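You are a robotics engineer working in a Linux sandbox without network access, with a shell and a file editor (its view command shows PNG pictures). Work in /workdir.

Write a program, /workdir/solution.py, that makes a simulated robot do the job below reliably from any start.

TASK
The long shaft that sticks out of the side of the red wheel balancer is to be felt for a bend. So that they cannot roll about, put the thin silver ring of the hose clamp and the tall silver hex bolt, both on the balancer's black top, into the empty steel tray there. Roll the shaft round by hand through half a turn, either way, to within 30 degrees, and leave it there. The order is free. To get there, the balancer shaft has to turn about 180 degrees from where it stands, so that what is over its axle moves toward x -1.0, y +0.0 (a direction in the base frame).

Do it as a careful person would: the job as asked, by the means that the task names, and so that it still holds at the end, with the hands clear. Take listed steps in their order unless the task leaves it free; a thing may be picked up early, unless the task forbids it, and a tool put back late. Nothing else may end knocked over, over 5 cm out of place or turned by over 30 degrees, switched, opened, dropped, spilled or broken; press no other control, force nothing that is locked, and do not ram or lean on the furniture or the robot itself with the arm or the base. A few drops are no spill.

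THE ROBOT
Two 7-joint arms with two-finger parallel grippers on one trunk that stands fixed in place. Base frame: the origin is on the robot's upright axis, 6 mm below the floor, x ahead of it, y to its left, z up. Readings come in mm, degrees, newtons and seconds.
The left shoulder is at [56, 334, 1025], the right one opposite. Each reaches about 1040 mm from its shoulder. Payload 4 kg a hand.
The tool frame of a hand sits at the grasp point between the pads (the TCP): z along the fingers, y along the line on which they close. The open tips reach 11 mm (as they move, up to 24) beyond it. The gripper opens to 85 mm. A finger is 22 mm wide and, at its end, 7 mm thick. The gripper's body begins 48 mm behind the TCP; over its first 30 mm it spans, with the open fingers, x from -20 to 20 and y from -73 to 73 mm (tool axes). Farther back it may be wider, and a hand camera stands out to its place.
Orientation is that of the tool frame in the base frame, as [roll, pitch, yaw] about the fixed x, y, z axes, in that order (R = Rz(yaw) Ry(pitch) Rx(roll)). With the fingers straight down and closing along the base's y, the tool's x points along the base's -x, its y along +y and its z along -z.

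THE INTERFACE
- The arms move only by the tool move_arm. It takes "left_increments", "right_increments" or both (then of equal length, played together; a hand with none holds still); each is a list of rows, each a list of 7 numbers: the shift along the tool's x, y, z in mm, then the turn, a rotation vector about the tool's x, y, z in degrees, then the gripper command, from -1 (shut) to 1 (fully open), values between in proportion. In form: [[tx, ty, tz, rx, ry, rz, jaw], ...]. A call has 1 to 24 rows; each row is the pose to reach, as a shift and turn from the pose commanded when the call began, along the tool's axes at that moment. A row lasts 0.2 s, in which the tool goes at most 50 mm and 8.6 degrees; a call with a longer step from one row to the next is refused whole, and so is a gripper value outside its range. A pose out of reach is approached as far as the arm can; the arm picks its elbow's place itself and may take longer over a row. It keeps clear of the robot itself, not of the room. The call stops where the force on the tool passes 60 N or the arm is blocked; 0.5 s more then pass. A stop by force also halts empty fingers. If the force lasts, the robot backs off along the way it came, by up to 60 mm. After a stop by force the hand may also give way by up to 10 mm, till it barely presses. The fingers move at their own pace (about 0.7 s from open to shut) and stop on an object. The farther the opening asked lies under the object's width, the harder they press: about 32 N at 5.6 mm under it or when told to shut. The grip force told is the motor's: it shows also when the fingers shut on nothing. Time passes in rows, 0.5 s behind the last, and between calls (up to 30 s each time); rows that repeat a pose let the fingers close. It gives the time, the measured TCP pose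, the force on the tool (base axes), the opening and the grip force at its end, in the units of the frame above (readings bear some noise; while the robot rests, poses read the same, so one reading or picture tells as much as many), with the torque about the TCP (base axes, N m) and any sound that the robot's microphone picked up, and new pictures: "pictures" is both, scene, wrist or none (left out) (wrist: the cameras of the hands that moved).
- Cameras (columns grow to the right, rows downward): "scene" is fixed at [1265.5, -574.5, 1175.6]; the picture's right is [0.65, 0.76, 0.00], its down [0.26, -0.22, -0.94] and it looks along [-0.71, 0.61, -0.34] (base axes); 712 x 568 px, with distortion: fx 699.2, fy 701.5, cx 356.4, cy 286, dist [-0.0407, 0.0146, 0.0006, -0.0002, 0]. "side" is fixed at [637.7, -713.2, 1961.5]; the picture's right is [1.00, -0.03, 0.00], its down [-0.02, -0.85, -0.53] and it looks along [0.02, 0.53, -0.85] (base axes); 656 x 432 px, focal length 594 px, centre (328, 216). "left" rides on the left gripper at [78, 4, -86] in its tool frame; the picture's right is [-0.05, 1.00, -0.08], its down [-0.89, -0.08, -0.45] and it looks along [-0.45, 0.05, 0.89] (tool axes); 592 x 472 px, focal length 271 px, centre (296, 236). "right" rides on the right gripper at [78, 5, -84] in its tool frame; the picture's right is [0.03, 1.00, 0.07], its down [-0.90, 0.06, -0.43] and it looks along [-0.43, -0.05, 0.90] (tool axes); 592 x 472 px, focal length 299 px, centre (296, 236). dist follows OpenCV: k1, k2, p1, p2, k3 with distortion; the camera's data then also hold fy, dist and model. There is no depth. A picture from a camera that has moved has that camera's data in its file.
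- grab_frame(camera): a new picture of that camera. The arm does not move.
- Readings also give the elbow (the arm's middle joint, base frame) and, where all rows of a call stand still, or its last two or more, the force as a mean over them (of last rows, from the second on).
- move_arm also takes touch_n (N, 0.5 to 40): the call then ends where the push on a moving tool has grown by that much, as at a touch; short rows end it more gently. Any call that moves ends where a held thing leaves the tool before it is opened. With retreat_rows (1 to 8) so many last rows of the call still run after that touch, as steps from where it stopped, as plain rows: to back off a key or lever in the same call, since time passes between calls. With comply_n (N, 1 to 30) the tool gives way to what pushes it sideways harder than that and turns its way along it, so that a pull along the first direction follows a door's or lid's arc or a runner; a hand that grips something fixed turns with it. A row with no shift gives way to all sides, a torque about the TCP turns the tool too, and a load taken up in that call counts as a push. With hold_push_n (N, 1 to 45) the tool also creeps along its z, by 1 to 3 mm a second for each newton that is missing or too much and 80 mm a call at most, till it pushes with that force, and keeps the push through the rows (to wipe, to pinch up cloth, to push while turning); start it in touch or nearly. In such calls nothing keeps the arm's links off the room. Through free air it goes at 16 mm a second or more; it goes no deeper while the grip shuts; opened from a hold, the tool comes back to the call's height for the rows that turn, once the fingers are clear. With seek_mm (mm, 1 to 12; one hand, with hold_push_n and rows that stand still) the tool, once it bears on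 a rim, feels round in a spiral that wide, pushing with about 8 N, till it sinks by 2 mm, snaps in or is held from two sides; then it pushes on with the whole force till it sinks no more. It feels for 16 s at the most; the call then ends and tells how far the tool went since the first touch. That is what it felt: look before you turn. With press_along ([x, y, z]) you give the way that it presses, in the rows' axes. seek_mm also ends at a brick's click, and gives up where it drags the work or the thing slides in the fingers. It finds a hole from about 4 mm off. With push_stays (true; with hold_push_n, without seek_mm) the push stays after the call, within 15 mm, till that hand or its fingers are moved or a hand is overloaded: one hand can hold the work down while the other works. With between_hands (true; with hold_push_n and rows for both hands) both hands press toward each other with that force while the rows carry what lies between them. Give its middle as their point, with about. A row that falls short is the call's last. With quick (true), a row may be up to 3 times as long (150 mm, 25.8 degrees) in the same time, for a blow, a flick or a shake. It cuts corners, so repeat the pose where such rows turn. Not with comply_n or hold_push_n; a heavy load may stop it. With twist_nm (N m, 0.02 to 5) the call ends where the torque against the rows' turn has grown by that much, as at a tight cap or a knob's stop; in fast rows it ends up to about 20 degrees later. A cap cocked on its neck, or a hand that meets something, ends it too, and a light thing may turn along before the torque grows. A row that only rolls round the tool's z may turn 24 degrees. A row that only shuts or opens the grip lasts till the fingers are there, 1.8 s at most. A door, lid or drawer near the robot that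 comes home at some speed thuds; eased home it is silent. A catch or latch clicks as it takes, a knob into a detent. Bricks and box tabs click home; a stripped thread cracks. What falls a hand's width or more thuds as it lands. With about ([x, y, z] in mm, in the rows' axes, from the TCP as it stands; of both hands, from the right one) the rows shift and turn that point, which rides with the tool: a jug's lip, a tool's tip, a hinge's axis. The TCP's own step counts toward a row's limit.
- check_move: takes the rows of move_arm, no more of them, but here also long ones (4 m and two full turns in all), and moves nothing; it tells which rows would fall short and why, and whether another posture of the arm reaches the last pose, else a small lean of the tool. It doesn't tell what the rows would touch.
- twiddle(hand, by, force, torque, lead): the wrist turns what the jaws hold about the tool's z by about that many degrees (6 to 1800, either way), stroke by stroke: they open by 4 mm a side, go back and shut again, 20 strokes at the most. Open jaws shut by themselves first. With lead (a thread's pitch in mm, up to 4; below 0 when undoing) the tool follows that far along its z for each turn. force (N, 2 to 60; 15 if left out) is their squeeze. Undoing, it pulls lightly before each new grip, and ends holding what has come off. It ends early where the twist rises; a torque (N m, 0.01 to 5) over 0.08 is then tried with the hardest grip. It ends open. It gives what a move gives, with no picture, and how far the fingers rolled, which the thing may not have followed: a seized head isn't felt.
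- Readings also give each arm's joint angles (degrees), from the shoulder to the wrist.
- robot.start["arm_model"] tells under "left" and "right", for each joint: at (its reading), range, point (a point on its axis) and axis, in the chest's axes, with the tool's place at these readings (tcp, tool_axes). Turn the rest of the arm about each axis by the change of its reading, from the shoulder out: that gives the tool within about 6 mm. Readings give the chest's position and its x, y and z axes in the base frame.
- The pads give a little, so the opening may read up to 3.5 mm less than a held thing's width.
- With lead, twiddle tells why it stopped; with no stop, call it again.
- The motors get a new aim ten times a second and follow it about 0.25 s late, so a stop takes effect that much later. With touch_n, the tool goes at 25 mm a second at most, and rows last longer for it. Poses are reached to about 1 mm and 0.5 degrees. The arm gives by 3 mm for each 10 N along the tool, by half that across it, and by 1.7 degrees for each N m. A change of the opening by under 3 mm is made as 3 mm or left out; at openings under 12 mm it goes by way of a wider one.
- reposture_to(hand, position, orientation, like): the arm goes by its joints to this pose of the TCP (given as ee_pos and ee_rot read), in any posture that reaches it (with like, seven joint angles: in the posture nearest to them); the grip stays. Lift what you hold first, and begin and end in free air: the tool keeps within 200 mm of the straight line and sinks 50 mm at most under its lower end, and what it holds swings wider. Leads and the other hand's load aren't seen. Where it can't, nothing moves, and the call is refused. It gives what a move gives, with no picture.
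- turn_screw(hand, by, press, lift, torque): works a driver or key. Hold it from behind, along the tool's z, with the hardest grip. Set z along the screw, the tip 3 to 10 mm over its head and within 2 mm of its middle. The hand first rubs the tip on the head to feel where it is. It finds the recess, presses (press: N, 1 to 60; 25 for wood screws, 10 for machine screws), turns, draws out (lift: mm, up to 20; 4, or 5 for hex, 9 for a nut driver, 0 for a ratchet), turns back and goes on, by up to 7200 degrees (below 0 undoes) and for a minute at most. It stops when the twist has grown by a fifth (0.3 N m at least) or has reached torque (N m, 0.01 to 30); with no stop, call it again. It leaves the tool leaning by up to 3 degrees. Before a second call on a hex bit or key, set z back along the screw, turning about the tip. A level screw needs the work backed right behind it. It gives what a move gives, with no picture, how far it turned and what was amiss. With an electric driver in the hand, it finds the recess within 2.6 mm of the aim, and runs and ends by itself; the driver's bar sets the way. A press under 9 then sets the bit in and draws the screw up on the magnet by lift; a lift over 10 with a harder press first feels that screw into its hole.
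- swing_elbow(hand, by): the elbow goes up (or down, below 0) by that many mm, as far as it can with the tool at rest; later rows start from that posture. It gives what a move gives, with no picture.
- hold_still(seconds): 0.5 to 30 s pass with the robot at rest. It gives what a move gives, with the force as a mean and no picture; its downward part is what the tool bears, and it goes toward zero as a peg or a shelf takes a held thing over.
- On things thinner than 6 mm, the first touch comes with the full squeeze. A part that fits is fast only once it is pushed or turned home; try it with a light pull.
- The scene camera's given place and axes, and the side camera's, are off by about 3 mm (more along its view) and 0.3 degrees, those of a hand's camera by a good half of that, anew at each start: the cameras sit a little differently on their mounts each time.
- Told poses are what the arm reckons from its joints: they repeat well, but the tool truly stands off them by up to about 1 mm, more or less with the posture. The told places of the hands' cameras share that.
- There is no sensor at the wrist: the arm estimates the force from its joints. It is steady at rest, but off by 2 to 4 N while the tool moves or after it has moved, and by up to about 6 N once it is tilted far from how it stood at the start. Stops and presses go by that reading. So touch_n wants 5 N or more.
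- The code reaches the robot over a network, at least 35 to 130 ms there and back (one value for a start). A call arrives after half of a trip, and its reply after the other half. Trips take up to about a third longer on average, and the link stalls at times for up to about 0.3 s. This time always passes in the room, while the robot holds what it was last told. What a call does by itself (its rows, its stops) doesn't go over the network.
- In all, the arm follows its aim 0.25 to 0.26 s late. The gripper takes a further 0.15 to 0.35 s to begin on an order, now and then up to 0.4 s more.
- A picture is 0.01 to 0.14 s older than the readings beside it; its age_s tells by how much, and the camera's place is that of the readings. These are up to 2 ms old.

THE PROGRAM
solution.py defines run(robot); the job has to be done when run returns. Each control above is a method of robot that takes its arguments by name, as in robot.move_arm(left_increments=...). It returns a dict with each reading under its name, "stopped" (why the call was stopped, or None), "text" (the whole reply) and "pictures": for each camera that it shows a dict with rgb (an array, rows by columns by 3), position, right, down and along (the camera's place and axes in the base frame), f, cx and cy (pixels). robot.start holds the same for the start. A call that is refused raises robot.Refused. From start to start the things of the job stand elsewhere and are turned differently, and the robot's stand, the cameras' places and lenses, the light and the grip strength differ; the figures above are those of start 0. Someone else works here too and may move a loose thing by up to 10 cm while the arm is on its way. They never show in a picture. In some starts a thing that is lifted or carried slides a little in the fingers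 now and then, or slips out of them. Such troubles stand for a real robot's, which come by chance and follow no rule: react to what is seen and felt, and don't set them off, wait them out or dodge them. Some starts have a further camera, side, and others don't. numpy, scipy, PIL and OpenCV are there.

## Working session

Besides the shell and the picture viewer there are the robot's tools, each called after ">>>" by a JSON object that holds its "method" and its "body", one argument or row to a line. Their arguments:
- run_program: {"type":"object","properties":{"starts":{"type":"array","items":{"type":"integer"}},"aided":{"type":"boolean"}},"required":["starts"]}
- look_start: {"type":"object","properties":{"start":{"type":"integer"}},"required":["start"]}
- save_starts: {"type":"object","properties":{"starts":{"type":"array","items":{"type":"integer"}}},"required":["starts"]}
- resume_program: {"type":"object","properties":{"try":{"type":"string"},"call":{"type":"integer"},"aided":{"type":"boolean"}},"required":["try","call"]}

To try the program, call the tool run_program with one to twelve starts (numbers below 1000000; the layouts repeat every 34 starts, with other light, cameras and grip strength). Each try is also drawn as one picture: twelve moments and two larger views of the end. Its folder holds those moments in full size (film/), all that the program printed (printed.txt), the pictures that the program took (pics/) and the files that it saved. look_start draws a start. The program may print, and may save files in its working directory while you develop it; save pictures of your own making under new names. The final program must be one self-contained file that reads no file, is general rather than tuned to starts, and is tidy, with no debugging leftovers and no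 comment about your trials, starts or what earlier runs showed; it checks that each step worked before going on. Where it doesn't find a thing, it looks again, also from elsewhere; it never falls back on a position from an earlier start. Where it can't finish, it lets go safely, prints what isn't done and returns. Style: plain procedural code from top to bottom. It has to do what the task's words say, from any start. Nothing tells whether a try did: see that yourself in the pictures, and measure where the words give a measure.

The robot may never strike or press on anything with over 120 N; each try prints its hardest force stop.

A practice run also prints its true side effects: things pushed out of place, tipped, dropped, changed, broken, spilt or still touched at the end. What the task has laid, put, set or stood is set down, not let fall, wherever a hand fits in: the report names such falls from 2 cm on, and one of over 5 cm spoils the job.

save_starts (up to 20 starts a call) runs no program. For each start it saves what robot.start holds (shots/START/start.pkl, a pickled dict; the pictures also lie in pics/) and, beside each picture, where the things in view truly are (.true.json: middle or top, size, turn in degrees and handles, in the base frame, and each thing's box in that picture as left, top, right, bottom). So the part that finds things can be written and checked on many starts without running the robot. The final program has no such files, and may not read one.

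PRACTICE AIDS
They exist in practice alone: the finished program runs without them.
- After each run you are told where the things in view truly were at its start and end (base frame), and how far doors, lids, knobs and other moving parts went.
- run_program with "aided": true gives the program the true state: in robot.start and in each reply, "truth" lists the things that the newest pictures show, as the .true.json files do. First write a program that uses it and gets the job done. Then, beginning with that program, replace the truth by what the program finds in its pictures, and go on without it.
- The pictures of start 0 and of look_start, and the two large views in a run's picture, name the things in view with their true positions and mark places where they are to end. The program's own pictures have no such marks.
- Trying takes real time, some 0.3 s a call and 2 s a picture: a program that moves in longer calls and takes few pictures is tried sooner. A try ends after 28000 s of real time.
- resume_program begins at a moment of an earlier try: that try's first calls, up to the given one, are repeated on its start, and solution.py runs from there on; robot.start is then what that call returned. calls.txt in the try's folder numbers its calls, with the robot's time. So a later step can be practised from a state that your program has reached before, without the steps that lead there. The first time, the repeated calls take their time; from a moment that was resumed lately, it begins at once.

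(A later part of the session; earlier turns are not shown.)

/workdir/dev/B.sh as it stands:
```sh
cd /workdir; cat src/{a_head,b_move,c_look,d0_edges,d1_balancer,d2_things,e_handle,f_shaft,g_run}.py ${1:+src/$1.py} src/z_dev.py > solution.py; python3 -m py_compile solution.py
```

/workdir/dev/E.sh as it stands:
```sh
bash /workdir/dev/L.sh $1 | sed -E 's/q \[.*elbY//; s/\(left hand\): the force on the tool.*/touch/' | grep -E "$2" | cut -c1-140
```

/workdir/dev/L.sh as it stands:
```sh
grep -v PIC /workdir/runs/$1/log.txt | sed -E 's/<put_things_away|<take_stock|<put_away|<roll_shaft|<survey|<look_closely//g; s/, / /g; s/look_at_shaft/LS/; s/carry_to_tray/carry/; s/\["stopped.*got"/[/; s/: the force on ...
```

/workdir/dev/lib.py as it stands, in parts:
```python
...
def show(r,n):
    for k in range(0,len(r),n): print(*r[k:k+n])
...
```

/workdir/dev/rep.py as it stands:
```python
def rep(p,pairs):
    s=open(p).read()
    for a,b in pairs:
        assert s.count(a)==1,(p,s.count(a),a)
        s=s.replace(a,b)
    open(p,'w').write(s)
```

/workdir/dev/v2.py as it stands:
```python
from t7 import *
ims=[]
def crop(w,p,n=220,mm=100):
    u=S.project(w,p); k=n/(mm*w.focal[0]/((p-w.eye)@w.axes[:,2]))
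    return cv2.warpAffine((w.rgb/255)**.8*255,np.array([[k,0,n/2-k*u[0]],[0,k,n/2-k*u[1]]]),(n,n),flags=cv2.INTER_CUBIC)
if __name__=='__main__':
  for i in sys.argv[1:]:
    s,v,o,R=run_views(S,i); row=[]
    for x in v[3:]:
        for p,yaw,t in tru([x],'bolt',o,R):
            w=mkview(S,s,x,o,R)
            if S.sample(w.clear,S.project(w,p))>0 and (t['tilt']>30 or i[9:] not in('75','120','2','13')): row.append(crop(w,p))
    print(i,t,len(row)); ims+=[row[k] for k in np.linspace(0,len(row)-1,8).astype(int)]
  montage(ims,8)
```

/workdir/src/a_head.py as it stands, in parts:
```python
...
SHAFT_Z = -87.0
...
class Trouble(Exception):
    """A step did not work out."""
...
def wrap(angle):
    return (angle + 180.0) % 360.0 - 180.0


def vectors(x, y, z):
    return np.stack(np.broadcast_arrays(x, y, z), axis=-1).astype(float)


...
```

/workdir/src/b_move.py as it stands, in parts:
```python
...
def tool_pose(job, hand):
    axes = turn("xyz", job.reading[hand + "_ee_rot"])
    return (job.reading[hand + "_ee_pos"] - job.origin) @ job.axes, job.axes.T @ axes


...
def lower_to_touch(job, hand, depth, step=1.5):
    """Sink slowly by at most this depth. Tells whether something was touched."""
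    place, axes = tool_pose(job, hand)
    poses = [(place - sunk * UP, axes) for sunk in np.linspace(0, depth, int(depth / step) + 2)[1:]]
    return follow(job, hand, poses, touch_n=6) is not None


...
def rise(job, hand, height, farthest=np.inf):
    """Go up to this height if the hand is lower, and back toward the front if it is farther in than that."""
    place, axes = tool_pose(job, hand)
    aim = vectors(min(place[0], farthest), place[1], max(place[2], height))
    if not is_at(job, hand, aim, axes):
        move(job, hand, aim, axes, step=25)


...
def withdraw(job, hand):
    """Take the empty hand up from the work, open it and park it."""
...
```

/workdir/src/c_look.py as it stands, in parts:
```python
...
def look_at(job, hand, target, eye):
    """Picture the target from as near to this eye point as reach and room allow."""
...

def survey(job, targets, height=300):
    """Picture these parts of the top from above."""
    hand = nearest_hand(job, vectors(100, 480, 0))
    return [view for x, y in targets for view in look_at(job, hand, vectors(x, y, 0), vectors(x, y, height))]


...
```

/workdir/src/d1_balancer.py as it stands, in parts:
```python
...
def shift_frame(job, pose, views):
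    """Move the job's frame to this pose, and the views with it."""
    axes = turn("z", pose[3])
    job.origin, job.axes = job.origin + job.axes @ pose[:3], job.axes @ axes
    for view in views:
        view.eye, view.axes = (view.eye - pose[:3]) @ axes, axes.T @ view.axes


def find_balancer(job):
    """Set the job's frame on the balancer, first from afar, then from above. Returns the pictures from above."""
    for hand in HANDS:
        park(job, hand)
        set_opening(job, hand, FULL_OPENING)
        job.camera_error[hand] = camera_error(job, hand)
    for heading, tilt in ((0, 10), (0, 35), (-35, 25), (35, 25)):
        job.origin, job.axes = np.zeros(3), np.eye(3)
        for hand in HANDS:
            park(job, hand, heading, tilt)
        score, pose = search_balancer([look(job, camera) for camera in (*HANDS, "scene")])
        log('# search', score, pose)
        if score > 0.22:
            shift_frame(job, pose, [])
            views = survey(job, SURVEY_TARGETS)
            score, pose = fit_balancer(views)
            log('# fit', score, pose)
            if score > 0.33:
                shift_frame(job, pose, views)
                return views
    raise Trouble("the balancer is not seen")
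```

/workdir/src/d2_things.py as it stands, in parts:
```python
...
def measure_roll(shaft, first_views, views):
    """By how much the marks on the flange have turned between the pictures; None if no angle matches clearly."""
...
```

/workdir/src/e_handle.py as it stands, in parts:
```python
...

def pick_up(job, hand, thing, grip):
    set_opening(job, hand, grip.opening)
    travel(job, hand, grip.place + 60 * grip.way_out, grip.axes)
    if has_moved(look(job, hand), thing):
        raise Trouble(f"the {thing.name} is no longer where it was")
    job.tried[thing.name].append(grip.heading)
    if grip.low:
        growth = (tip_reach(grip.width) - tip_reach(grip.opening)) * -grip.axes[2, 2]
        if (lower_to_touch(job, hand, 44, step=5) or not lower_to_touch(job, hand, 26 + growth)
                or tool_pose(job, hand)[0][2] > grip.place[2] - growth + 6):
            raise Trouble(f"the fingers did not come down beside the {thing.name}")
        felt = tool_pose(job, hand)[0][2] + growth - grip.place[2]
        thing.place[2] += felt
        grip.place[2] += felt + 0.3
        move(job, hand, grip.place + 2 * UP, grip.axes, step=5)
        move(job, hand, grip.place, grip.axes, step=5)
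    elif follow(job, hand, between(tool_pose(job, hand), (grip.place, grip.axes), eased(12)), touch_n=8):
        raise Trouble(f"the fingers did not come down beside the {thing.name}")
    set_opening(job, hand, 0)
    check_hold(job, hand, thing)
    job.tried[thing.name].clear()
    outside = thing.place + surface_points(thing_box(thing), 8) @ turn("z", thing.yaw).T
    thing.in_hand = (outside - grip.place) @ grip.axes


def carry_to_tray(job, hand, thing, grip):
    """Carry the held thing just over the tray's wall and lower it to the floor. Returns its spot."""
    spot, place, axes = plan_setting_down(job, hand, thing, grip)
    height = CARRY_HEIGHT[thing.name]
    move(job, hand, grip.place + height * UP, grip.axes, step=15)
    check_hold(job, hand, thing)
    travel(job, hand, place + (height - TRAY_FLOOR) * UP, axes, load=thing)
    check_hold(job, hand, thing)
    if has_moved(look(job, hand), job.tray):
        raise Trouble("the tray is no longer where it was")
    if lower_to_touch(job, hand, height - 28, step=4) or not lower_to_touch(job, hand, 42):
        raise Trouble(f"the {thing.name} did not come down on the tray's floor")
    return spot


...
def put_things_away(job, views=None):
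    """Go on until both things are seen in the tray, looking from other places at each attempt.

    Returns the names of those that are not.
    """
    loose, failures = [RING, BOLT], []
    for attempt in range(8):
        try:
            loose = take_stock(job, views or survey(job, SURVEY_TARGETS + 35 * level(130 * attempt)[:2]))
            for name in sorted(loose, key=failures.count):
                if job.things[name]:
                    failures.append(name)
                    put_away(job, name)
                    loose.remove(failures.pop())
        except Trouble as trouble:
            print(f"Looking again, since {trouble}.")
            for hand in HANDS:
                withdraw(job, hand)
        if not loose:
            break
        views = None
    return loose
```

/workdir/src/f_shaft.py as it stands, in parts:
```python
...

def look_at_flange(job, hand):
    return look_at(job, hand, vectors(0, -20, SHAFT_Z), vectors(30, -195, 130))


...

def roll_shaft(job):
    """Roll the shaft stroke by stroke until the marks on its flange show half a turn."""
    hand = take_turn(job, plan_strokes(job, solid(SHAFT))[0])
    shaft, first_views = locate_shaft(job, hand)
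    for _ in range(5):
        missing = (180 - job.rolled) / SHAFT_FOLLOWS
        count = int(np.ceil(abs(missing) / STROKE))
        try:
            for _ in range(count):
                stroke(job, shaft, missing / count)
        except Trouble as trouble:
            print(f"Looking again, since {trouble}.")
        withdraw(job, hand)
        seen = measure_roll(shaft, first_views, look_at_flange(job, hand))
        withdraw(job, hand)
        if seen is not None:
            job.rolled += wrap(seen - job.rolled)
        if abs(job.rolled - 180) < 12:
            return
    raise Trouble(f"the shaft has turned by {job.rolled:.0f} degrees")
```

View /tmp/a.png

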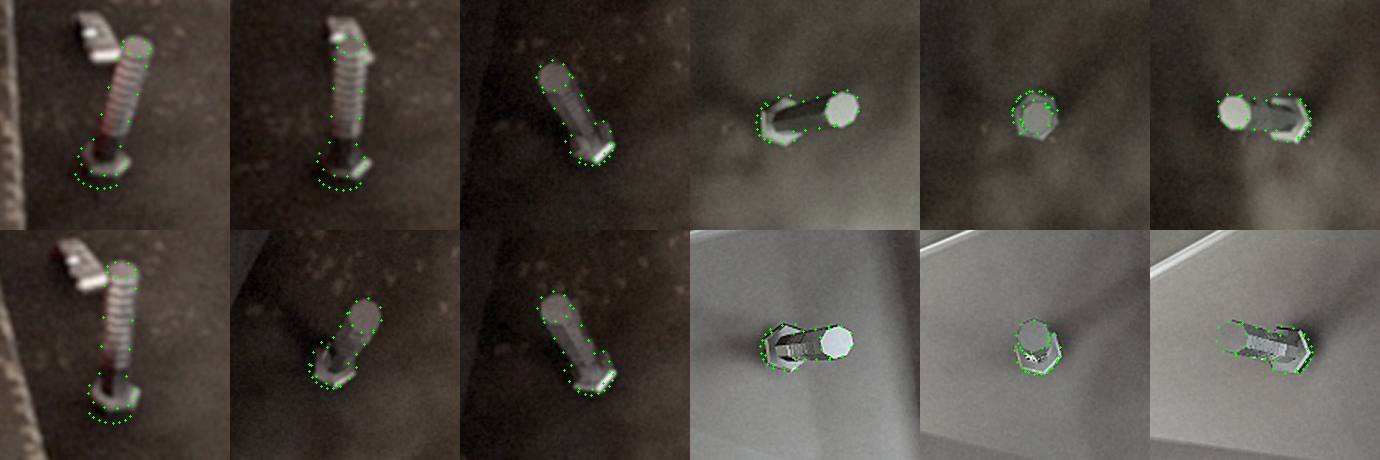

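```bash
cd /workdir; python3 - <<'EOF'
import sys,re; sys.path.insert(0,'dev')
from rep import rep
rep('src/e_handle.py',[('''    if lower_to_touch(job, hand, height - 28, step=4) or not lower_to_touch(job, hand, 42):
        raise Trouble(f"the {thing.name} did not come down on the tray's floor")
''','''    if lower_to_touch(job, hand, height - 28, step=4):
        # A thing that has slid in the fingers touches early; feel for it once more, slowly.
        rise(job, hand, tool_pose(job, hand)[0][2] + 7)
    if not lower_to_touch(job, hand, tool_pose(job, hand)[0][2] - place[2] + 18):
        raise Trouble(f"the {thing.name} did not come down on the tray's floor")
'''),
('''    pick_up(job, hand, thing, grip)
    try:
''','''    try:
        pick_up(job, hand, thing, grip)
''')])
rep('src/c_look.py',[('''    return [view for x, y in targets for view in look_at(job, hand, vectors(x, y, 0), vectors(x, y, height))]
''','''    views = [view for x, y in targets for view in look_at(job, hand, vectors(x, y, 0), vectors(x, y, 300))]
    if not views:
        raise Trouble("the balancer's top is out of reach")
    return views
'''),('def survey(job, targets, height=300)','def survey(job, targets)')])
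rep('src/d1_balancer.py',[('''        if score > 0.22:
            shift_frame(job, pose, [])
            views''','''        if score < 0.22:
            continue
        shift_frame(job, pose, [])
        with suppress(Trouble):
            views''')])
rep('src/f_shaft.py',[('''def look_at_flange(job, hand):
    return look_at(job, hand, vectors(0, -20, SHAFT_Z), vectors(30, -195, 130))
''','''def look_at_flange(job, hand, x=30):
    return look_at(job, hand, vectors(0, -20, SHAFT_Z), vectors(x, -195, 130))
'''),
('''def roll_shaft(job):''','''def check_roll(job, hand, shaft, first_views):
    """Correct the roll that the hand has felt by what the marks on the flange show."""
    for x in (30, -20):
        withdraw(job, hand)
        seen = measure_roll(shaft, first_views, look_at_flange(job, hand, x))
        withdraw(job, hand)
        if seen is not None:
            job.rolled += wrap(seen - job.rolled)
            return
    print("The marks on the flange do not show clearly; the shaft's roll is reckoned from the hand's.")


def roll_shaft(job):'''),
('''        withdraw(job, hand)
        seen = measure_roll(shaft, first_views, look_at_flange(job, hand))
        withdraw(job, hand)
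        if seen is not None:
            job.rolled += wrap(seen - job.rolled)
        if abs''','''        check_roll(job, hand, shaft, first_views)
        if abs''')])
EOF
bash dev/B.sh
```

```text
(no output)
```

>>> {"method": "run_program", "body": {
  "starts": [194,195,196,197,198,199,200,201,202,203,208,211]
}}

```text
start 194: the program ran to its end; ended at 364 s after 180 calls; force stops 0; side effects: none; picture: runs/017_start194/film.png
truly, at the start (base frame, mm): hose clamp middle [757.0, 289.0, 771.0], turned -1.0 degrees; parts tray middle [609.0, 300.0, 782.0], turned 87.0 degrees; M12 x 50 hex bolt middle [927.0, 265.0, 794.0], turned -35.0 degrees; balancer shaft middle [559.0, -153.0, 679.0], turned to -0.0 degrees (shut 0.0, open 360.0); wheel weight middle [536.0, 479.0, 772.0], turned -1.0 degrees; wheel weight middle [566.0, 531.0, 773.0], turned -17.0 degrees; wheel weight middle [555.0, 583.0, 772.0], turned -3.0 degrees; pin punch middle [734.0, 130.0, 771.0], turned 5.0 degrees; wheel weight middle [579.0, 621.0, 772.0], turned -7.0 degrees
truly, at the end (base frame, mm): hose clamp middle [609.0, 246.0, 775.0], turned -67.0 degrees; parts tray middle [609.0, 300.0, 782.0], turned 87.0 degrees; M12 x 50 hex bolt middle [613.0, 351.0, 798.0], turned -38.0 degrees; balancer shaft middle [559.0, -153.0, 679.0], turned to 184.0 degrees (shut 0.0, open 360.0); wheel weight middle [536.0, 479.0, 772.0], turned -1.0 degrees; wheel weight middle [566.0, 531.0, 773.0], turned -17.0 degrees; wheel weight middle [555.0, 583.0, 772.0], turned -3.0 degrees; wheel weight middle [579.0, 621.0, 772.0], turned -7.0 degrees
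truly, parts that move: balancer shaft turns from 0 (shut) to 360 (open) degrees: -0 at the start, -0 to 184 on the way, 184 at the end; balancer calibrate button slides from 0 (shut) to 4 (open) mm: -0 at the start, -0 to -0 on the way, -0 at the end; balancer spin button slides from 0 (shut) to 4 (open) mm: -0 at the start, -0 to -0 on the way, -0 at the end; balancer mode switch turns from 0 (shut) to 90 (open) degrees: 0 at the start, 0 to 0 on the way, 0 at the end; balancer power switch turns from 0 (shut) to 90 (open) degrees: 0 at the start, 0 to 0 on the way, 0 at the end
Looking again, since the hose clamp is not in the fingers.

start 195: the program ran to its end; ended at 366 s after 179 calls; force stops 0; side effects: none; picture: runs/017_start195/film.png
truly, at the start (base frame, mm): hose clamp middle [574.0, 218.0, 775.0], turned 47.0 degrees; parts tray middle [710.0, 161.0, 787.0], turned 101.0 degrees; M12 x 50 hex bolt middle [932.0, 33.0, 798.0], turned 86.0 degrees; balancer shaft middle [665.0, -237.0, 683.0], turned to -0.0 degrees (shut 0.0, open 360.0); wheel weight middle [633.0, 333.0, 776.0], turned -1.0 degrees; wheel weight middle [657.0, 381.0, 776.0], turned -12.0 degrees
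truly, at the end (base frame, mm): hose clamp middle [725.0, 110.0, 779.0], turned -24.0 degrees; parts tray middle [710.0, 161.0, 787.0], turned 101.0 degrees; M12 x 50 hex bolt middle [721.0, 215.0, 802.0], turned 136.0 degrees; balancer shaft middle [665.0, -237.0, 682.0], turned to 182.9 degrees (shut 0.0, open 360.0); wheel weight middle [633.0, 333.0, 776.0], turned -1.0 degrees; wheel weight middle [657.0, 381.0, 776.0], turned -12.0 degrees; wheel weight middle [663.0, 426.0, 776.0], turned 7.0 degrees; wheel weight middle [671.0, 481.0, 776.0], turned 3.0 degrees
truly, parts that move: balancer shaft turns from 0 (shut) to 360 (open) degrees: -0 at the start, -0 to 182.9 on the way, 182.9 at the end; balancer calibrate button slides from 0 (shut) to 4 (open) mm: -0 at the start, -0 to -0 on the way, -0 at the end; balancer spin button slides from 0 (shut) to 4 (open) mm: -0 at the start, -0 to -0 on the way, -0 at the end; balancer mode switch turns from 0 (shut) to 90 (open) degrees: 0 at the start, 0 to 0 on the way, 0 at the end
Looking again, since the hose clamp is not in the fingers.

start 196: the program ran to its end; ended at 309 s after 141 calls; force stops 0; side effects: none; picture: runs/017_start196/film.png
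truly, at the start (base frame, mm): hose clamp middle [634.0, 421.0, 764.0], turned 28.0 degrees; parts tray middle [651.0, 138.0, 775.0], turned 93.0 degrees; M12 x 50 hex bolt middle [954.0, 216.0, 787.0], turned 116.0 degrees; balancer shaft middle [674.0, -292.0, 671.0], turned to -0.0 degrees (shut 0.0, open 360.0); wheel weight middle [565.0, 293.0, 764.0], turned 8.0 degrees; wheel weight middle [572.0, 348.0, 765.0], turned -11.0 degrees; wheel weight middle [567.0, 396.0, 765.0], turned 5.0 degrees; wheel weight middle [565.0, 447.0, 764.0], turned -1.0 degrees
truly, at the end (base frame, mm): hose clamp middle [658.0, 83.0, 768.0], turned -48.0 degrees; parts tray middle [651.0, 138.0, 775.0], turned 93.0 degrees; M12 x 50 hex bolt middle [648.0, 188.0, 791.0], turned 105.0 degrees; balancer shaft middle [674.0, -292.0, 671.0], turned to 185.1 degrees (shut 0.0, open 360.0); wheel weight middle [572.0, 348.0, 765.0], turned -11.0 degrees; wheel weight middle [565.0, 293.0, 764.0], turned 8.0 degrees; wheel weight middle [567.0, 396.0, 765.0], turned 5.0 degrees; wheel weight middle [565.0, 447.0, 764.0], turned -1.0 degrees
truly, parts that move: balancer shaft turns from 0 (shut) to 360 (open) degrees: -0 at the start, -0 to 185.1 on the way, 185.1 at the end; balancer calibrate button slides from 0 (shut) to 4 (open) mm: -0 at the start, -0 to -0 on the way, -0 at the end; balancer spin button slides from 0 (shut) to 4 (open) mm: -0 at the start, -0 to -0 on the way, -0 at the end; balancer mode switch turns from 0 (shut) to 90 (open) degrees: -0 at the start, -0 to -0 on the way, -0 at the end; balancer power switch turns from 0 (shut) to 90 (open) degrees: 0 at the start, 0 to 0 on the way, 0 at the end

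start 197: the program ran to its end; ended at 1145 s after 490 calls; force stops 0; side effects: none; picture: runs/017_start197/film.png
truly, at the start (base frame, mm): hose clamp middle [678.0, 454.0, 771.0], turned 70.0 degrees; parts tray middle [652.0, 132.0, 783.0], turned 110.0 degrees; M12 x 50 hex bolt middle [954.0, 261.0, 794.0], turned 138.0 degrees; balancer shaft middle [714.0, -262.0, 678.0], turned to -0.0 degrees (shut 0.0, open 360.0); wheel weight middle [553.0, 333.0, 772.0], turned 1.0 degrees; wheel weight middle [536.0, 287.0, 772.0], turned 9.0 degrees; wheel weight middle [543.0, 389.0, 772.0], turned 5.0 degrees; wheel weight middle [537.0, 437.0, 772.0], turned 6.0 degrees; pin punch middle [817.0, 17.0, 771.0], turned 27.0 degrees
truly, at the end (base frame, mm): hose clamp middle [672.0, 85.0, 775.0], turned 1.0 degrees; parts tray middle [652.0, 132.0, 783.0], turned 110.0 degrees; M12 x 50 hex bolt middle [991.0, 297.0, 773.0], turned -5.0 degrees; balancer shaft middle [714.0, -262.0, 678.0], turned to 186.2 degrees (shut 0.0, open 360.0); wheel weight middle [536.0, 287.0, 772.0], turned 9.0 degrees; wheel weight middle [553.0, 333.0, 772.0], turned 1.0 degrees; wheel weight middle [543.0, 389.0, 772.0], turned 5.0 degrees; wheel weight middle [537.0, 437.0, 772.0], turned 6.0 degrees
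truly, parts that move: balancer shaft turns from 0 (shut) to 360 (open) degrees: -0 at the start, -0 to 186.2 on the way, 186.2 at the end; balancer calibrate button slides from 0 (shut) to 4 (open) mm: -0 at the start, -0 to -0 on the way, -0 at the end; balancer spin button slides from 0 (shut) to 4 (open) mm: -0 at the start, -0 to -0 on the way, -0 at the end; balancer mode switch turns from 0 (shut) to 90 (open) degrees: -0 at the start, -0 to -0 on the way, -0 at the end; balancer power switch turns from 0 (shut) to 90 (open) degrees: 0 at the start, 0 to 0 on the way, 0 at the end
Looking again, since the left arm stopped in row 9 (left hand): the held thing left the tool; the commanded pose is now the measured one.
Looking again, since there is no room to grip the bolt.
Looking again, since there is no room to grip the bolt.
Looking again, since there is no room to grip the bolt.
Looking again, since there is no room to grip the bolt.
Looking again, since there is no room to grip the bolt.
Looking again, since there is no room to grip the bolt.
Looking again, since there is no room to grip the bolt.
Looking again, since there is no room to grip the bolt.
Looking again, since there is no room to grip the bolt.
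Looking again, since there is no room to grip the bolt.
Looking again, since there is no room to grip the bolt.
Looking again, since there is no room to grip the bolt.
Looking again, since there is no room to grip the bolt.
Looking again, since there is no room to grip the bolt.
Looking again, since there is no room to grip the bolt.
Not done: the bolt is not seen in the tray.

start 198: the program ran to its end; ended at 318 s after 143 calls; force stops 0; side effects: none; picture: runs/017_start198/film.png
truly, at the start (base frame, mm): hose clamp middle [713.0, 238.0, 774.0], turned -131.0 degrees; parts tray middle [665.0, 64.0, 785.0], turned 94.0 degrees; M12 x 50 hex bolt middle [986.0, 18.0, 797.0], turned 122.0 degrees; balancer shaft middle [685.0, -393.0, 681.0], turned to -0.0 degrees (shut 0.0, open 360.0); wheel weight middle [575.0, 238.0, 774.0], turned 9.0 degrees; wheel weight middle [595.0, 288.0, 774.0], turned -9.0 degrees; wheel weight middle [606.0, 326.0, 774.0], turned 2.0 degrees; wheel weight middle [604.0, 374.0, 774.0], turned -3.0 degrees
truly, at the end (base frame, mm): hose clamp middle [677.0, 92.0, 778.0], turned -172.0 degrees; parts tray middle [665.0, 64.0, 785.0], turned 94.0 degrees; M12 x 50 hex bolt middle [671.0, 10.0, 800.0], turned 143.0 degrees; balancer shaft middle [685.0, -393.0, 681.0], turned to 184.3 degrees (shut 0.0, open 360.0); wheel weight middle [595.0, 288.0, 774.0], turned -9.0 degrees; wheel weight middle [606.0, 326.0, 774.0], turned 2.0 degrees; wheel weight middle [575.0, 238.0, 774.0], turned 9.0 degrees; wheel weight middle [604.0, 374.0, 774.0], turned -3.0 degrees
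truly, parts that move: balancer shaft turns from 0 (shut) to 360 (open) degrees: -0 at the start, -0.1 to 184.3 on the way, 184.3 at the end; balancer calibrate button slides from 0 (shut) to 4 (open) mm: -0 at the start, -0 to -0 on the way, -0 at the end; balancer mode switch turns from 0 (shut) to 90 (open) degrees: 0 at the start, 0 to 0 on the way, 0 at the end; balancer spin button slides from 0 (shut) to 4 (open) mm: -0 at the start, -0 to -0 on the way, -0 at the end; balancer power switch turns from 0 (shut) to 90 (open) degrees: -0 at the start, -0 to -0 on the way, -0 at the end

start 199: the program ran to its end; ended at 338 s after 151 calls; force stops 0; side effects: none; picture: runs/017_start199/film.png
truly, at the start (base frame, mm): hose clamp middle [560.0, 376.0, 761.0], turned 33.0 degrees; parts tray middle [717.0, 32.0, 771.0], turned 106.0 degrees; M12 x 50 hex bolt middle [816.0, 158.0, 784.0], turned -49.0 degrees; balancer shaft middle [729.0, -366.0, 668.0], turned to -0.0 degrees (shut 0.0, open 360.0); wheel weight middle [615.0, 287.0, 762.0], turned 11.0 degrees; wheel weight middle [629.0, 246.0, 761.0], turned -7.0 degrees; wheel weight middle [630.0, 193.0, 761.0], turned 4.0 degrees; wheel weight middle [615.0, 334.0, 761.0], turned 2.0 degrees
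truly, at the end (base frame, mm): hose clamp middle [706.0, 81.0, 765.0], turned -33.0 degrees; parts tray middle [717.0, 32.0, 771.0], turned 106.0 degrees; M12 x 50 hex bolt middle [749.0, -13.0, 787.0], turned -82.0 degrees; balancer shaft middle [729.0, -366.0, 668.0], turned to 186.2 degrees (shut 0.0, open 360.0); wheel weight middle [615.0, 334.0, 761.0], turned 2.0 degrees; wheel weight middle [615.0, 287.0, 762.0], turned 11.0 degrees; wheel weight middle [629.0, 246.0, 761.0], turned -7.0 degrees; wheel weight middle [630.0, 193.0, 761.0], turned 4.0 degrees
truly, parts that move: balancer shaft turns from 0 (shut) to 360 (open) degrees: -0 at the start, -0 to 186.2 on the way, 186.2 at the end; balancer calibrate button slides from 0 (shut) to 4 (open) mm: -0 at the start, -0 to -0 on the way, -0 at the end; balancer mode switch turns from 0 (shut) to 90 (open) degrees: -0 at the start, -0 to -0 on the way, -0 at the end; balancer spin button slides from 0 (shut) to 4 (open) mm: -0 at the start, -0 to -0 on the way, -0 at the end; balancer power switch turns from 0 (shut) to 90 (open) degrees: -0 at the start, -0 to -0 on the way, -0 at the end

start 200: the program ran to its end; ended at 333 s after 158 calls; force stops 0; side effects: none; picture: runs/017_start200/film.png
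truly, at the start (base frame, mm): hose clamp middle [718.0, 407.0, 775.0], turned -113.0 degrees; parts tray middle [673.0, 114.0, 785.0], turned 70.0 degrees; M12 x 50 hex bolt middle [903.0, 47.0, 798.0], turned -127.0 degrees; balancer shaft middle [651.0, -336.0, 682.0], turned to -0.0 degrees (shut 0.0, open 360.0); wheel weight middle [612.0, 291.0, 775.0], turned -4.0 degrees; wheel weight middle [633.0, 334.0, 776.0], turned -13.0 degrees; wheel weight middle [641.0, 384.0, 775.0], turned 2.0 degrees; wheel weight middle [645.0, 435.0, 775.0], turned -9.0 degrees
truly, at the end (base frame, mm): hose clamp middle [688.0, 159.0, 778.0], turned -149.0 degrees; parts tray middle [673.0, 114.0, 785.0], turned 70.0 degrees; M12 x 50 hex bolt middle [671.0, 61.0, 801.0], turned -175.0 degrees; balancer shaft middle [651.0, -336.0, 682.0], turned to 184.3 degrees (shut 0.0, open 360.0); wheel weight middle [612.0, 291.0, 775.0], turned -4.0 degrees; wheel weight middle [633.0, 334.0, 776.0], turned -13.0 degrees; wheel weight middle [641.0, 384.0, 775.0], turned 2.0 degrees; wheel weight middle [645.0, 435.0, 775.0], turned -9.0 degrees
truly, parts that move: balancer shaft turns from 0 (shut) to 360 (open) degrees: -0 at the start, -0.1 to 184.3 on the way, 184.3 at the end; balancer calibrate button slides from 0 (shut) to 4 (open) mm: -0 at the start, -0 to -0 on the way, -0 at the end; balancer spin button slides from 0 (shut) to 4 (open) mm: -0 at the start, -0 to -0 on the way, -0 at the end; balancer mode switch turns from 0 (shut) to 90 (open) degrees: -0 at the start, -0 to -0 on the way, -0 at the end; balancer power switch turns from 0 (shut) to 90 (open) degrees: -0 at the start, -0 to -0 on the way, -0 at the end

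start 201: the program ran to its end; ended at 299 s after 137 calls; force stops 0; side effects: none; picture: runs/017_start201/film.png
truly, at the start (base frame, mm): hose clamp middle [625.0, 370.0, 764.0], turned -24.0 degrees; parts tray middle [633.0, 194.0, 776.0], turned 113.0 degrees; M12 x 50 hex bolt middle [815.0, 225.0, 787.0], turned -140.0 degrees; balancer shaft middle [674.0, -213.0, 671.0], turned to -0.0 degrees (shut 0.0, open 360.0); wheel weight middle [514.0, 372.0, 764.0], turned 9.0 degrees; wheel weight middle [536.0, 424.0, 764.0], turned -4.0 degrees; wheel weight middle [537.0, 469.0, 764.0], turned 10.0 degrees; wheel weight middle [543.0, 519.0, 765.0], turned 2.0 degrees
truly, at the end (base frame, mm): hose clamp middle [679.0, 152.0, 768.0], turned -5.0 degrees; parts tray middle [633.0, 194.0, 776.0], turned 113.0 degrees; M12 x 50 hex bolt middle [632.0, 253.0, 791.0], turned -168.0 degrees; balancer shaft middle [674.0, -213.0, 671.0], turned to 184.4 degrees (shut 0.0, open 360.0); wheel weight middle [514.0, 372.0, 764.0], turned 9.0 degrees; wheel weight middle [536.0, 424.0, 764.0], turned -4.0 degrees; wheel weight middle [537.0, 469.0, 764.0], turned 10.0 degrees; wheel weight middle [543.0, 519.0, 765.0], turned 2.0 degrees
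truly, parts that move: balancer shaft turns from 0 (shut) to 360 (open) degrees: -0 at the start, -0 to 184.4 on the way, 184.4 at the end; balancer calibrate button slides from 0 (shut) to 4 (open) mm: -0 at the start, -0 to -0 on the way, -0 at the end; balancer spin button slides from 0 (shut) to 4 (open) mm: -0 at the start, -0 to -0 on the way, -0 at the end; balancer mode switch turns from 0 (shut) to 90 (open) degrees: 0 at the start, 0 to 0 on the way, 0 at the end

start 202: the program ran to its end; ended at 283 s after 136 calls; force stops 0; side effects: none; picture: runs/017_start202/film.png
truly, at the start (base frame, mm): hose clamp middle [690.0, 416.0, 770.0], turned -77.0 degrees; parts tray middle [681.0, 155.0, 782.0], turned 113.0 degrees; M12 x 50 hex bolt middle [797.0, 235.0, 793.0], turned -27.0 degrees; balancer shaft middle [696.0, -235.0, 677.0], turned to -0.0 degrees (shut 0.0, open 360.0); wheel weight middle [584.0, 326.0, 771.0], turned 8.0 degrees; wheel weight middle [612.0, 380.0, 770.0], turned -10.0 degrees; wheel weight middle [619.0, 422.0, 770.0], turned 9.0 degrees; wheel weight middle [604.0, 467.0, 770.0], turned -1.0 degrees
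truly, at the end (base frame, mm): hose clamp middle [673.0, 175.0, 774.0], turned -98.0 degrees; parts tray middle [681.0, 155.0, 782.0], turned 113.0 degrees; M12 x 50 hex bolt middle [686.0, 99.0, 797.0], turned -20.0 degrees; balancer shaft middle [696.0, -235.0, 677.0], turned to 185.3 degrees (shut 0.0, open 360.0); wheel weight middle [584.0, 326.0, 771.0], turned 8.0 degrees; wheel weight middle [612.0, 380.0, 770.0], turned -10.0 degrees; wheel weight middle [619.0, 422.0, 770.0], turned 9.0 degrees; wheel weight middle [604.0, 467.0, 770.0], turned -1.0 degrees
truly, parts that move: balancer shaft turns from 0 (shut) to 360 (open) degrees: -0 at the start, -0 to 185.3 on the way, 185.3 at the end; balancer calibrate button slides from 0 (shut) to 4 (open) mm: -0 at the start, -0 to -0 on the way, -0 at the end; balancer spin button slides from 0 (shut) to 4 (open) mm: -0 at the start, -0 to -0 on the way, -0 at the end; balancer mode switch turns from 0 (shut) to 90 (open) degrees: 0 at the start, 0 to 0 on the way, 0 at the end; balancer power switch turns from 0 (shut) to 90 (open) degrees: 0 at the start, 0 to 0 on the way, 0 at the end

start 203: the program ran to its end; ended at 367 s after 174 calls; force stops 0; side effects: none; picture: runs/017_start203/film.png
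truly, at the start (base frame, mm): hose clamp middle [423.0, 785.0, 767.0], turned -7.0 degrees; parts tray middle [311.0, 541.0, 779.0], turned 151.0 degrees; M12 x 50 hex bolt middle [393.0, 879.0, 790.0], turned 38.0 degrees; balancer shaft middle [613.0, 320.0, 674.0], turned to -0.0 degrees (shut 0.0, open 360.0); pin punch middle [448.0, 656.0, 766.0], turned 137.0 degrees; wheel weight middle [647.0, 762.0, 768.0], turned 65.0 degrees; wheel weight middle [590.0, 803.0, 768.0], turned 34.0 degrees; wheel weight middle [152.0, 649.0, 767.0], turned 52.0 degrees
truly, at the end (base frame, mm): hose clamp middle [271.0, 566.0, 771.0], turned 4.0 degrees; parts tray middle [311.0, 541.0, 779.0], turned 151.0 degrees; M12 x 50 hex bolt middle [356.0, 516.0, 794.0], turned -106.0 degrees; balancer shaft middle [613.0, 320.0, 674.0], turned to 183.8 degrees (shut 0.0, open 360.0); pin punch middle [448.0, 656.0, 766.0], turned 137.0 degrees
truly, parts that move: balancer shaft turns from 0 (shut) to 360 (open) degrees: -0 at the start, -0 to 183.8 on the way, 183.8 at the end; balancer calibrate button slides from 0 (shut) to 4 (open) mm: -0 at the start, -0 to -0 on the way, -0 at the end; balancer spin button slides from 0 (shut) to 4 (open) mm: -0 at the start, -0 to -0 on the way, -0 at the end; balancer mode switch turns from 0 (shut) to 90 (open) degrees: -0 at the start, -0 to -0 on the way, -0 at the end
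Looking again, since the hose clamp is not in the fingers.

start 208: the program ran to its end; ended at 316 s after 140 calls; force stops 0; side effects: none; picture: runs/017_start208/film.png
truly, at the start (base frame, mm): hose clamp middle [823.0, 225.0, 758.0], turned -57.0 degrees; parts tray middle [630.0, 174.0, 771.0], turned 110.0 degrees; M12 x 50 hex bolt middle [898.0, 203.0, 782.0], turned 171.0 degrees; balancer shaft middle [668.0, -253.0, 666.0], turned to -0.0 degrees (shut 0.0, open 360.0); wheel weight middle [526.0, 339.0, 759.0], turned 4.0 degrees; wheel weight middle [557.0, 391.0, 759.0], turned -2.0 degrees; wheel weight middle [550.0, 441.0, 759.0], turned 5.0 degrees; wheel weight middle [544.0, 483.0, 760.0], turned 2.0 degrees
truly, at the end (base frame, mm): hose clamp middle [673.0, 128.0, 762.0], turned -33.0 degrees; parts tray middle [630.0, 174.0, 771.0], turned 110.0 degrees; M12 x 50 hex bolt middle [631.0, 232.0, 786.0], turned 130.0 degrees; balancer shaft middle [668.0, -253.0, 666.0], turned to 186.1 degrees (shut 0.0, open 360.0); wheel weight middle [526.0, 339.0, 759.0], turned 4.0 degrees; wheel weight middle [557.0, 391.0, 759.0], turned -2.0 degrees; wheel weight middle [550.0, 441.0, 759.0], turned 5.0 degrees; wheel weight middle [544.0, 483.0, 760.0], turned 2.0 degrees
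truly, parts that move: balancer shaft turns from 0 (shut) to 360 (open) degrees: -0 at the start, -0 to 186.1 on the way, 186.1 at the end; balancer calibrate button slides from 0 (shut) to 4 (open) mm: -0 at the start, -0 to -0 on the way, -0 at the end; balancer spin button slides from 0 (shut) to 4 (open) mm: -0 at the start, -0 to -0 on the way, -0 at the end; balancer mode switch turns from 0 (shut) to 90 (open) degrees: -0 at the start, -0 to -0 on the way, -0 at the end; balancer power switch turns from 0 (shut) to 90 (open) degrees: -0 at the start, -0 to -0 on the way, -0 at the end

start 211: the program ran to its end; ended at 326 s after 149 calls; force stops 0; side effects: none; picture: runs/017_start211/film.png
truly, at the start (base frame, mm): hose clamp middle [690.0, 655.0, 763.0], turned -179.0 degrees; parts tray middle [649.0, 329.0, 776.0], turned 98.0 degrees; M12 x 50 hex bolt middle [841.0, 390.0, 786.0], turned -142.0 degrees; balancer shaft middle [679.0, -92.0, 670.0], turned to -0.0 degrees (shut 0.0, open 360.0); wheel weight middle [572.0, 488.0, 764.0], turned 7.0 degrees; wheel weight middle [577.0, 538.0, 764.0], turned -8.0 degrees; wheel weight middle [561.0, 588.0, 764.0], turned 4.0 degrees; wheel weight middle [568.0, 633.0, 764.0], turned 3.0 degrees
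truly, at the end (base frame, mm): hose clamp middle [660.0, 360.0, 768.0], turned -178.0 degrees; parts tray middle [649.0, 329.0, 776.0], turned 98.0 degrees; M12 x 50 hex bolt middle [678.0, 275.0, 790.0], turned 169.0 degrees; balancer shaft middle [679.0, -92.0, 670.0], turned to 182.3 degrees (shut 0.0, open 360.0); blue fender cloth middle [320.0, -631.0, 1211.0], its own corners [[342.0, -821.0, 1073.0], [331.0, -519.0, 1027.0], [302.0, -478.0, 957.0], [309.0, -789.0, 959.0]], 8% lying open; wheel weight middle [577.0, 538.0, 764.0], turned -8.0 degrees; wheel weight middle [561.0, 588.0, 764.0], turned 4.0 degrees
truly, parts that move: balancer shaft turns from 0 (shut) to 360 (open) degrees: -0 at the start, -0 to 182.3 on the way, 182.3 at the end; balancer calibrate button slides from 0 (shut) to 4 (open) mm: -0 at the start, -0 to -0 on the way, -0 at the end; balancer spin button slides from 0 (shut) to 4 (open) mm: -0 at the start, -0 to -0 on the way, -0 at the end; balancer mode switch turns from 0 (shut) to 90 (open) degrees: -0 at the start, -0 to -0 on the way, -0 at the end; balancer power switch turns from 0 (shut) to 90 (open) degrees: -0 at the start, -0 to -0 on the way, -0 at the end
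```

```bash
cd /workdir; for r in 194 195 203; do echo == $r; bash dev/E.sh 017_start$r "# ring|# grip hose|set_opening<pick_up" | cut -c1-90 | head -9; done; echo == 197; bash dev/E.sh 017_start197 "# bolt|# grip bolt|carry" | sed -n '1p;6,16p'; cd dev; python3 v4.py 017_start197:3 017_start197:5
```

```text
== 194
# ring 0.77 144.0 449.0 -0.5 18.25
# ring 0.9 143.5 449.0 -1.0 18.5
# grip hose clamp [140.7 448.9  24.2] 2.61 10 53 0.68 11.32
32 67.6 l set_opening<pick_up [678.7 229.3 883.1] F [0.1 1.4 0.2] w 53.2 0.0  451  
39 79.8 l set_opening<pick_up [750.5 288.3 791.5] F [1.1 0.5 3.9] w 0.0 30.7  473  
# ring 0.77 106.5 410.0 0.0 18.25
66 126.9 l set_opening<pick_up [847.8 206.9 874.0] F [0.3 1.6 -0.4] w 40.3 0.0  437  
70 136.0 l set_opening<pick_up [919.6 262.5 805.6] F [-0.2 -0.7 0.3] w 10.3 39.7  288  
# ring 0.89 106.0 410.5 -1.5 18.5
== 195
# ring 0.74 -117.5 434.5 -1.5 19.5
# ring 0.82 -117.0 434.5 -1.0 19.5
# grip hose clamp [-116.9  438.9   21.1] -0.69 0 64 7.1 4.9
32 69.9 l set_opening<pick_up [476.5 173.1 892.7] F [-0.6 2.1 -1.5] w 64.4 0.1  517  
39 82.4 l set_opening<pick_up [570.7 217.7 793.4] F [-0.5 -1.0 5.0] w 0.0 24.2  515  
# ring 0.77 -99.0 372.0 -0.5 17.75
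67 131.1 l set_opening<pick_up [815.9 1.7 874.0] F [-1.2 1.4 0.3] w 40.3 0.1  283  
71 139.7 l set_opening<pick_up [925.6 34.9 808.6] F [-1.0 1.2 -0.1] w 11.2 29.6  420  
# ring 0.85 -99.5 372.5 -0.5 18.25
== 203
# ring 0.77 219.0 441.5 0.5 19.0
# ring 0.87 219.0 441.5 0.0 19.25
# grip hose clamp [219.  441.5  22.4] -46.99 0 54 1.8 10.2
32 67.8 l set_opening<pick_up [415.9 681.7 883.8] F [0.4 -0.1 -1.7] w 54.4 0.0  364  
39 80.4 l set_opening<pick_up [417.9 784.6 790.8] F [0.7 0.7 -2.5] w 0.0 33.7  422  
# ring 0.79 190.5 392.0 0.0 19.0
66 133.2 l set_opening<pick_up [409.8 784.2 878.7] F [-0.5 0.9 -1.9] w 40.1 0.1  409  
70 143.3 l set_opening<pick_up [394.4 875.2 802.2] F [0.3 0.4 -1.8] w 11.6 42.8  254  
# ring 0.87 190.5 392.0 1.0 19.25
== 197
# bolt 0.72 [298.  480.5   0.    0. ] True
# bolt 0.74 [298.  480.5   0.    0. ] True
# grip bolt [291.4 478.3  38. ] 18.7 60 40 10.86 1.14
78 169.6 l move<carry [946.7 258.4 872.5] F [0.7 0.0 -1.3] w 0.0 30.4  418 stopped in row 9 (left hand): the held thing left the tool; the c
# bolt 0.8605677 [338.5 511.5   0.   78. ] False
# bolt 0.66041964 [339.5 511.    0.   79.5] False
# bolt 0.8811962 [338.5 511.5   0.   78. ] False
# bolt 0.6584543 [338.5 511.    0.   76.5] False
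# bolt 0.85398257 [339.  512.    0.   79.5] False
# bolt 0.6564114 [338.5 511.    0.   78. ] False
# bolt 0.8871541 [339. 512.   0.  78.] False
# bolt 0.6713345 [339.  511.    0.   79.5] False
[0.   0.11 0.05 0.  ][0.55 0.24 0.06 0.  ][0.73 0.38 0.21 0.76]
[0. 0. 0. 0.][0.58 0.36 0.08 0.  ][0.73 0.4  0.25 0.74]
```

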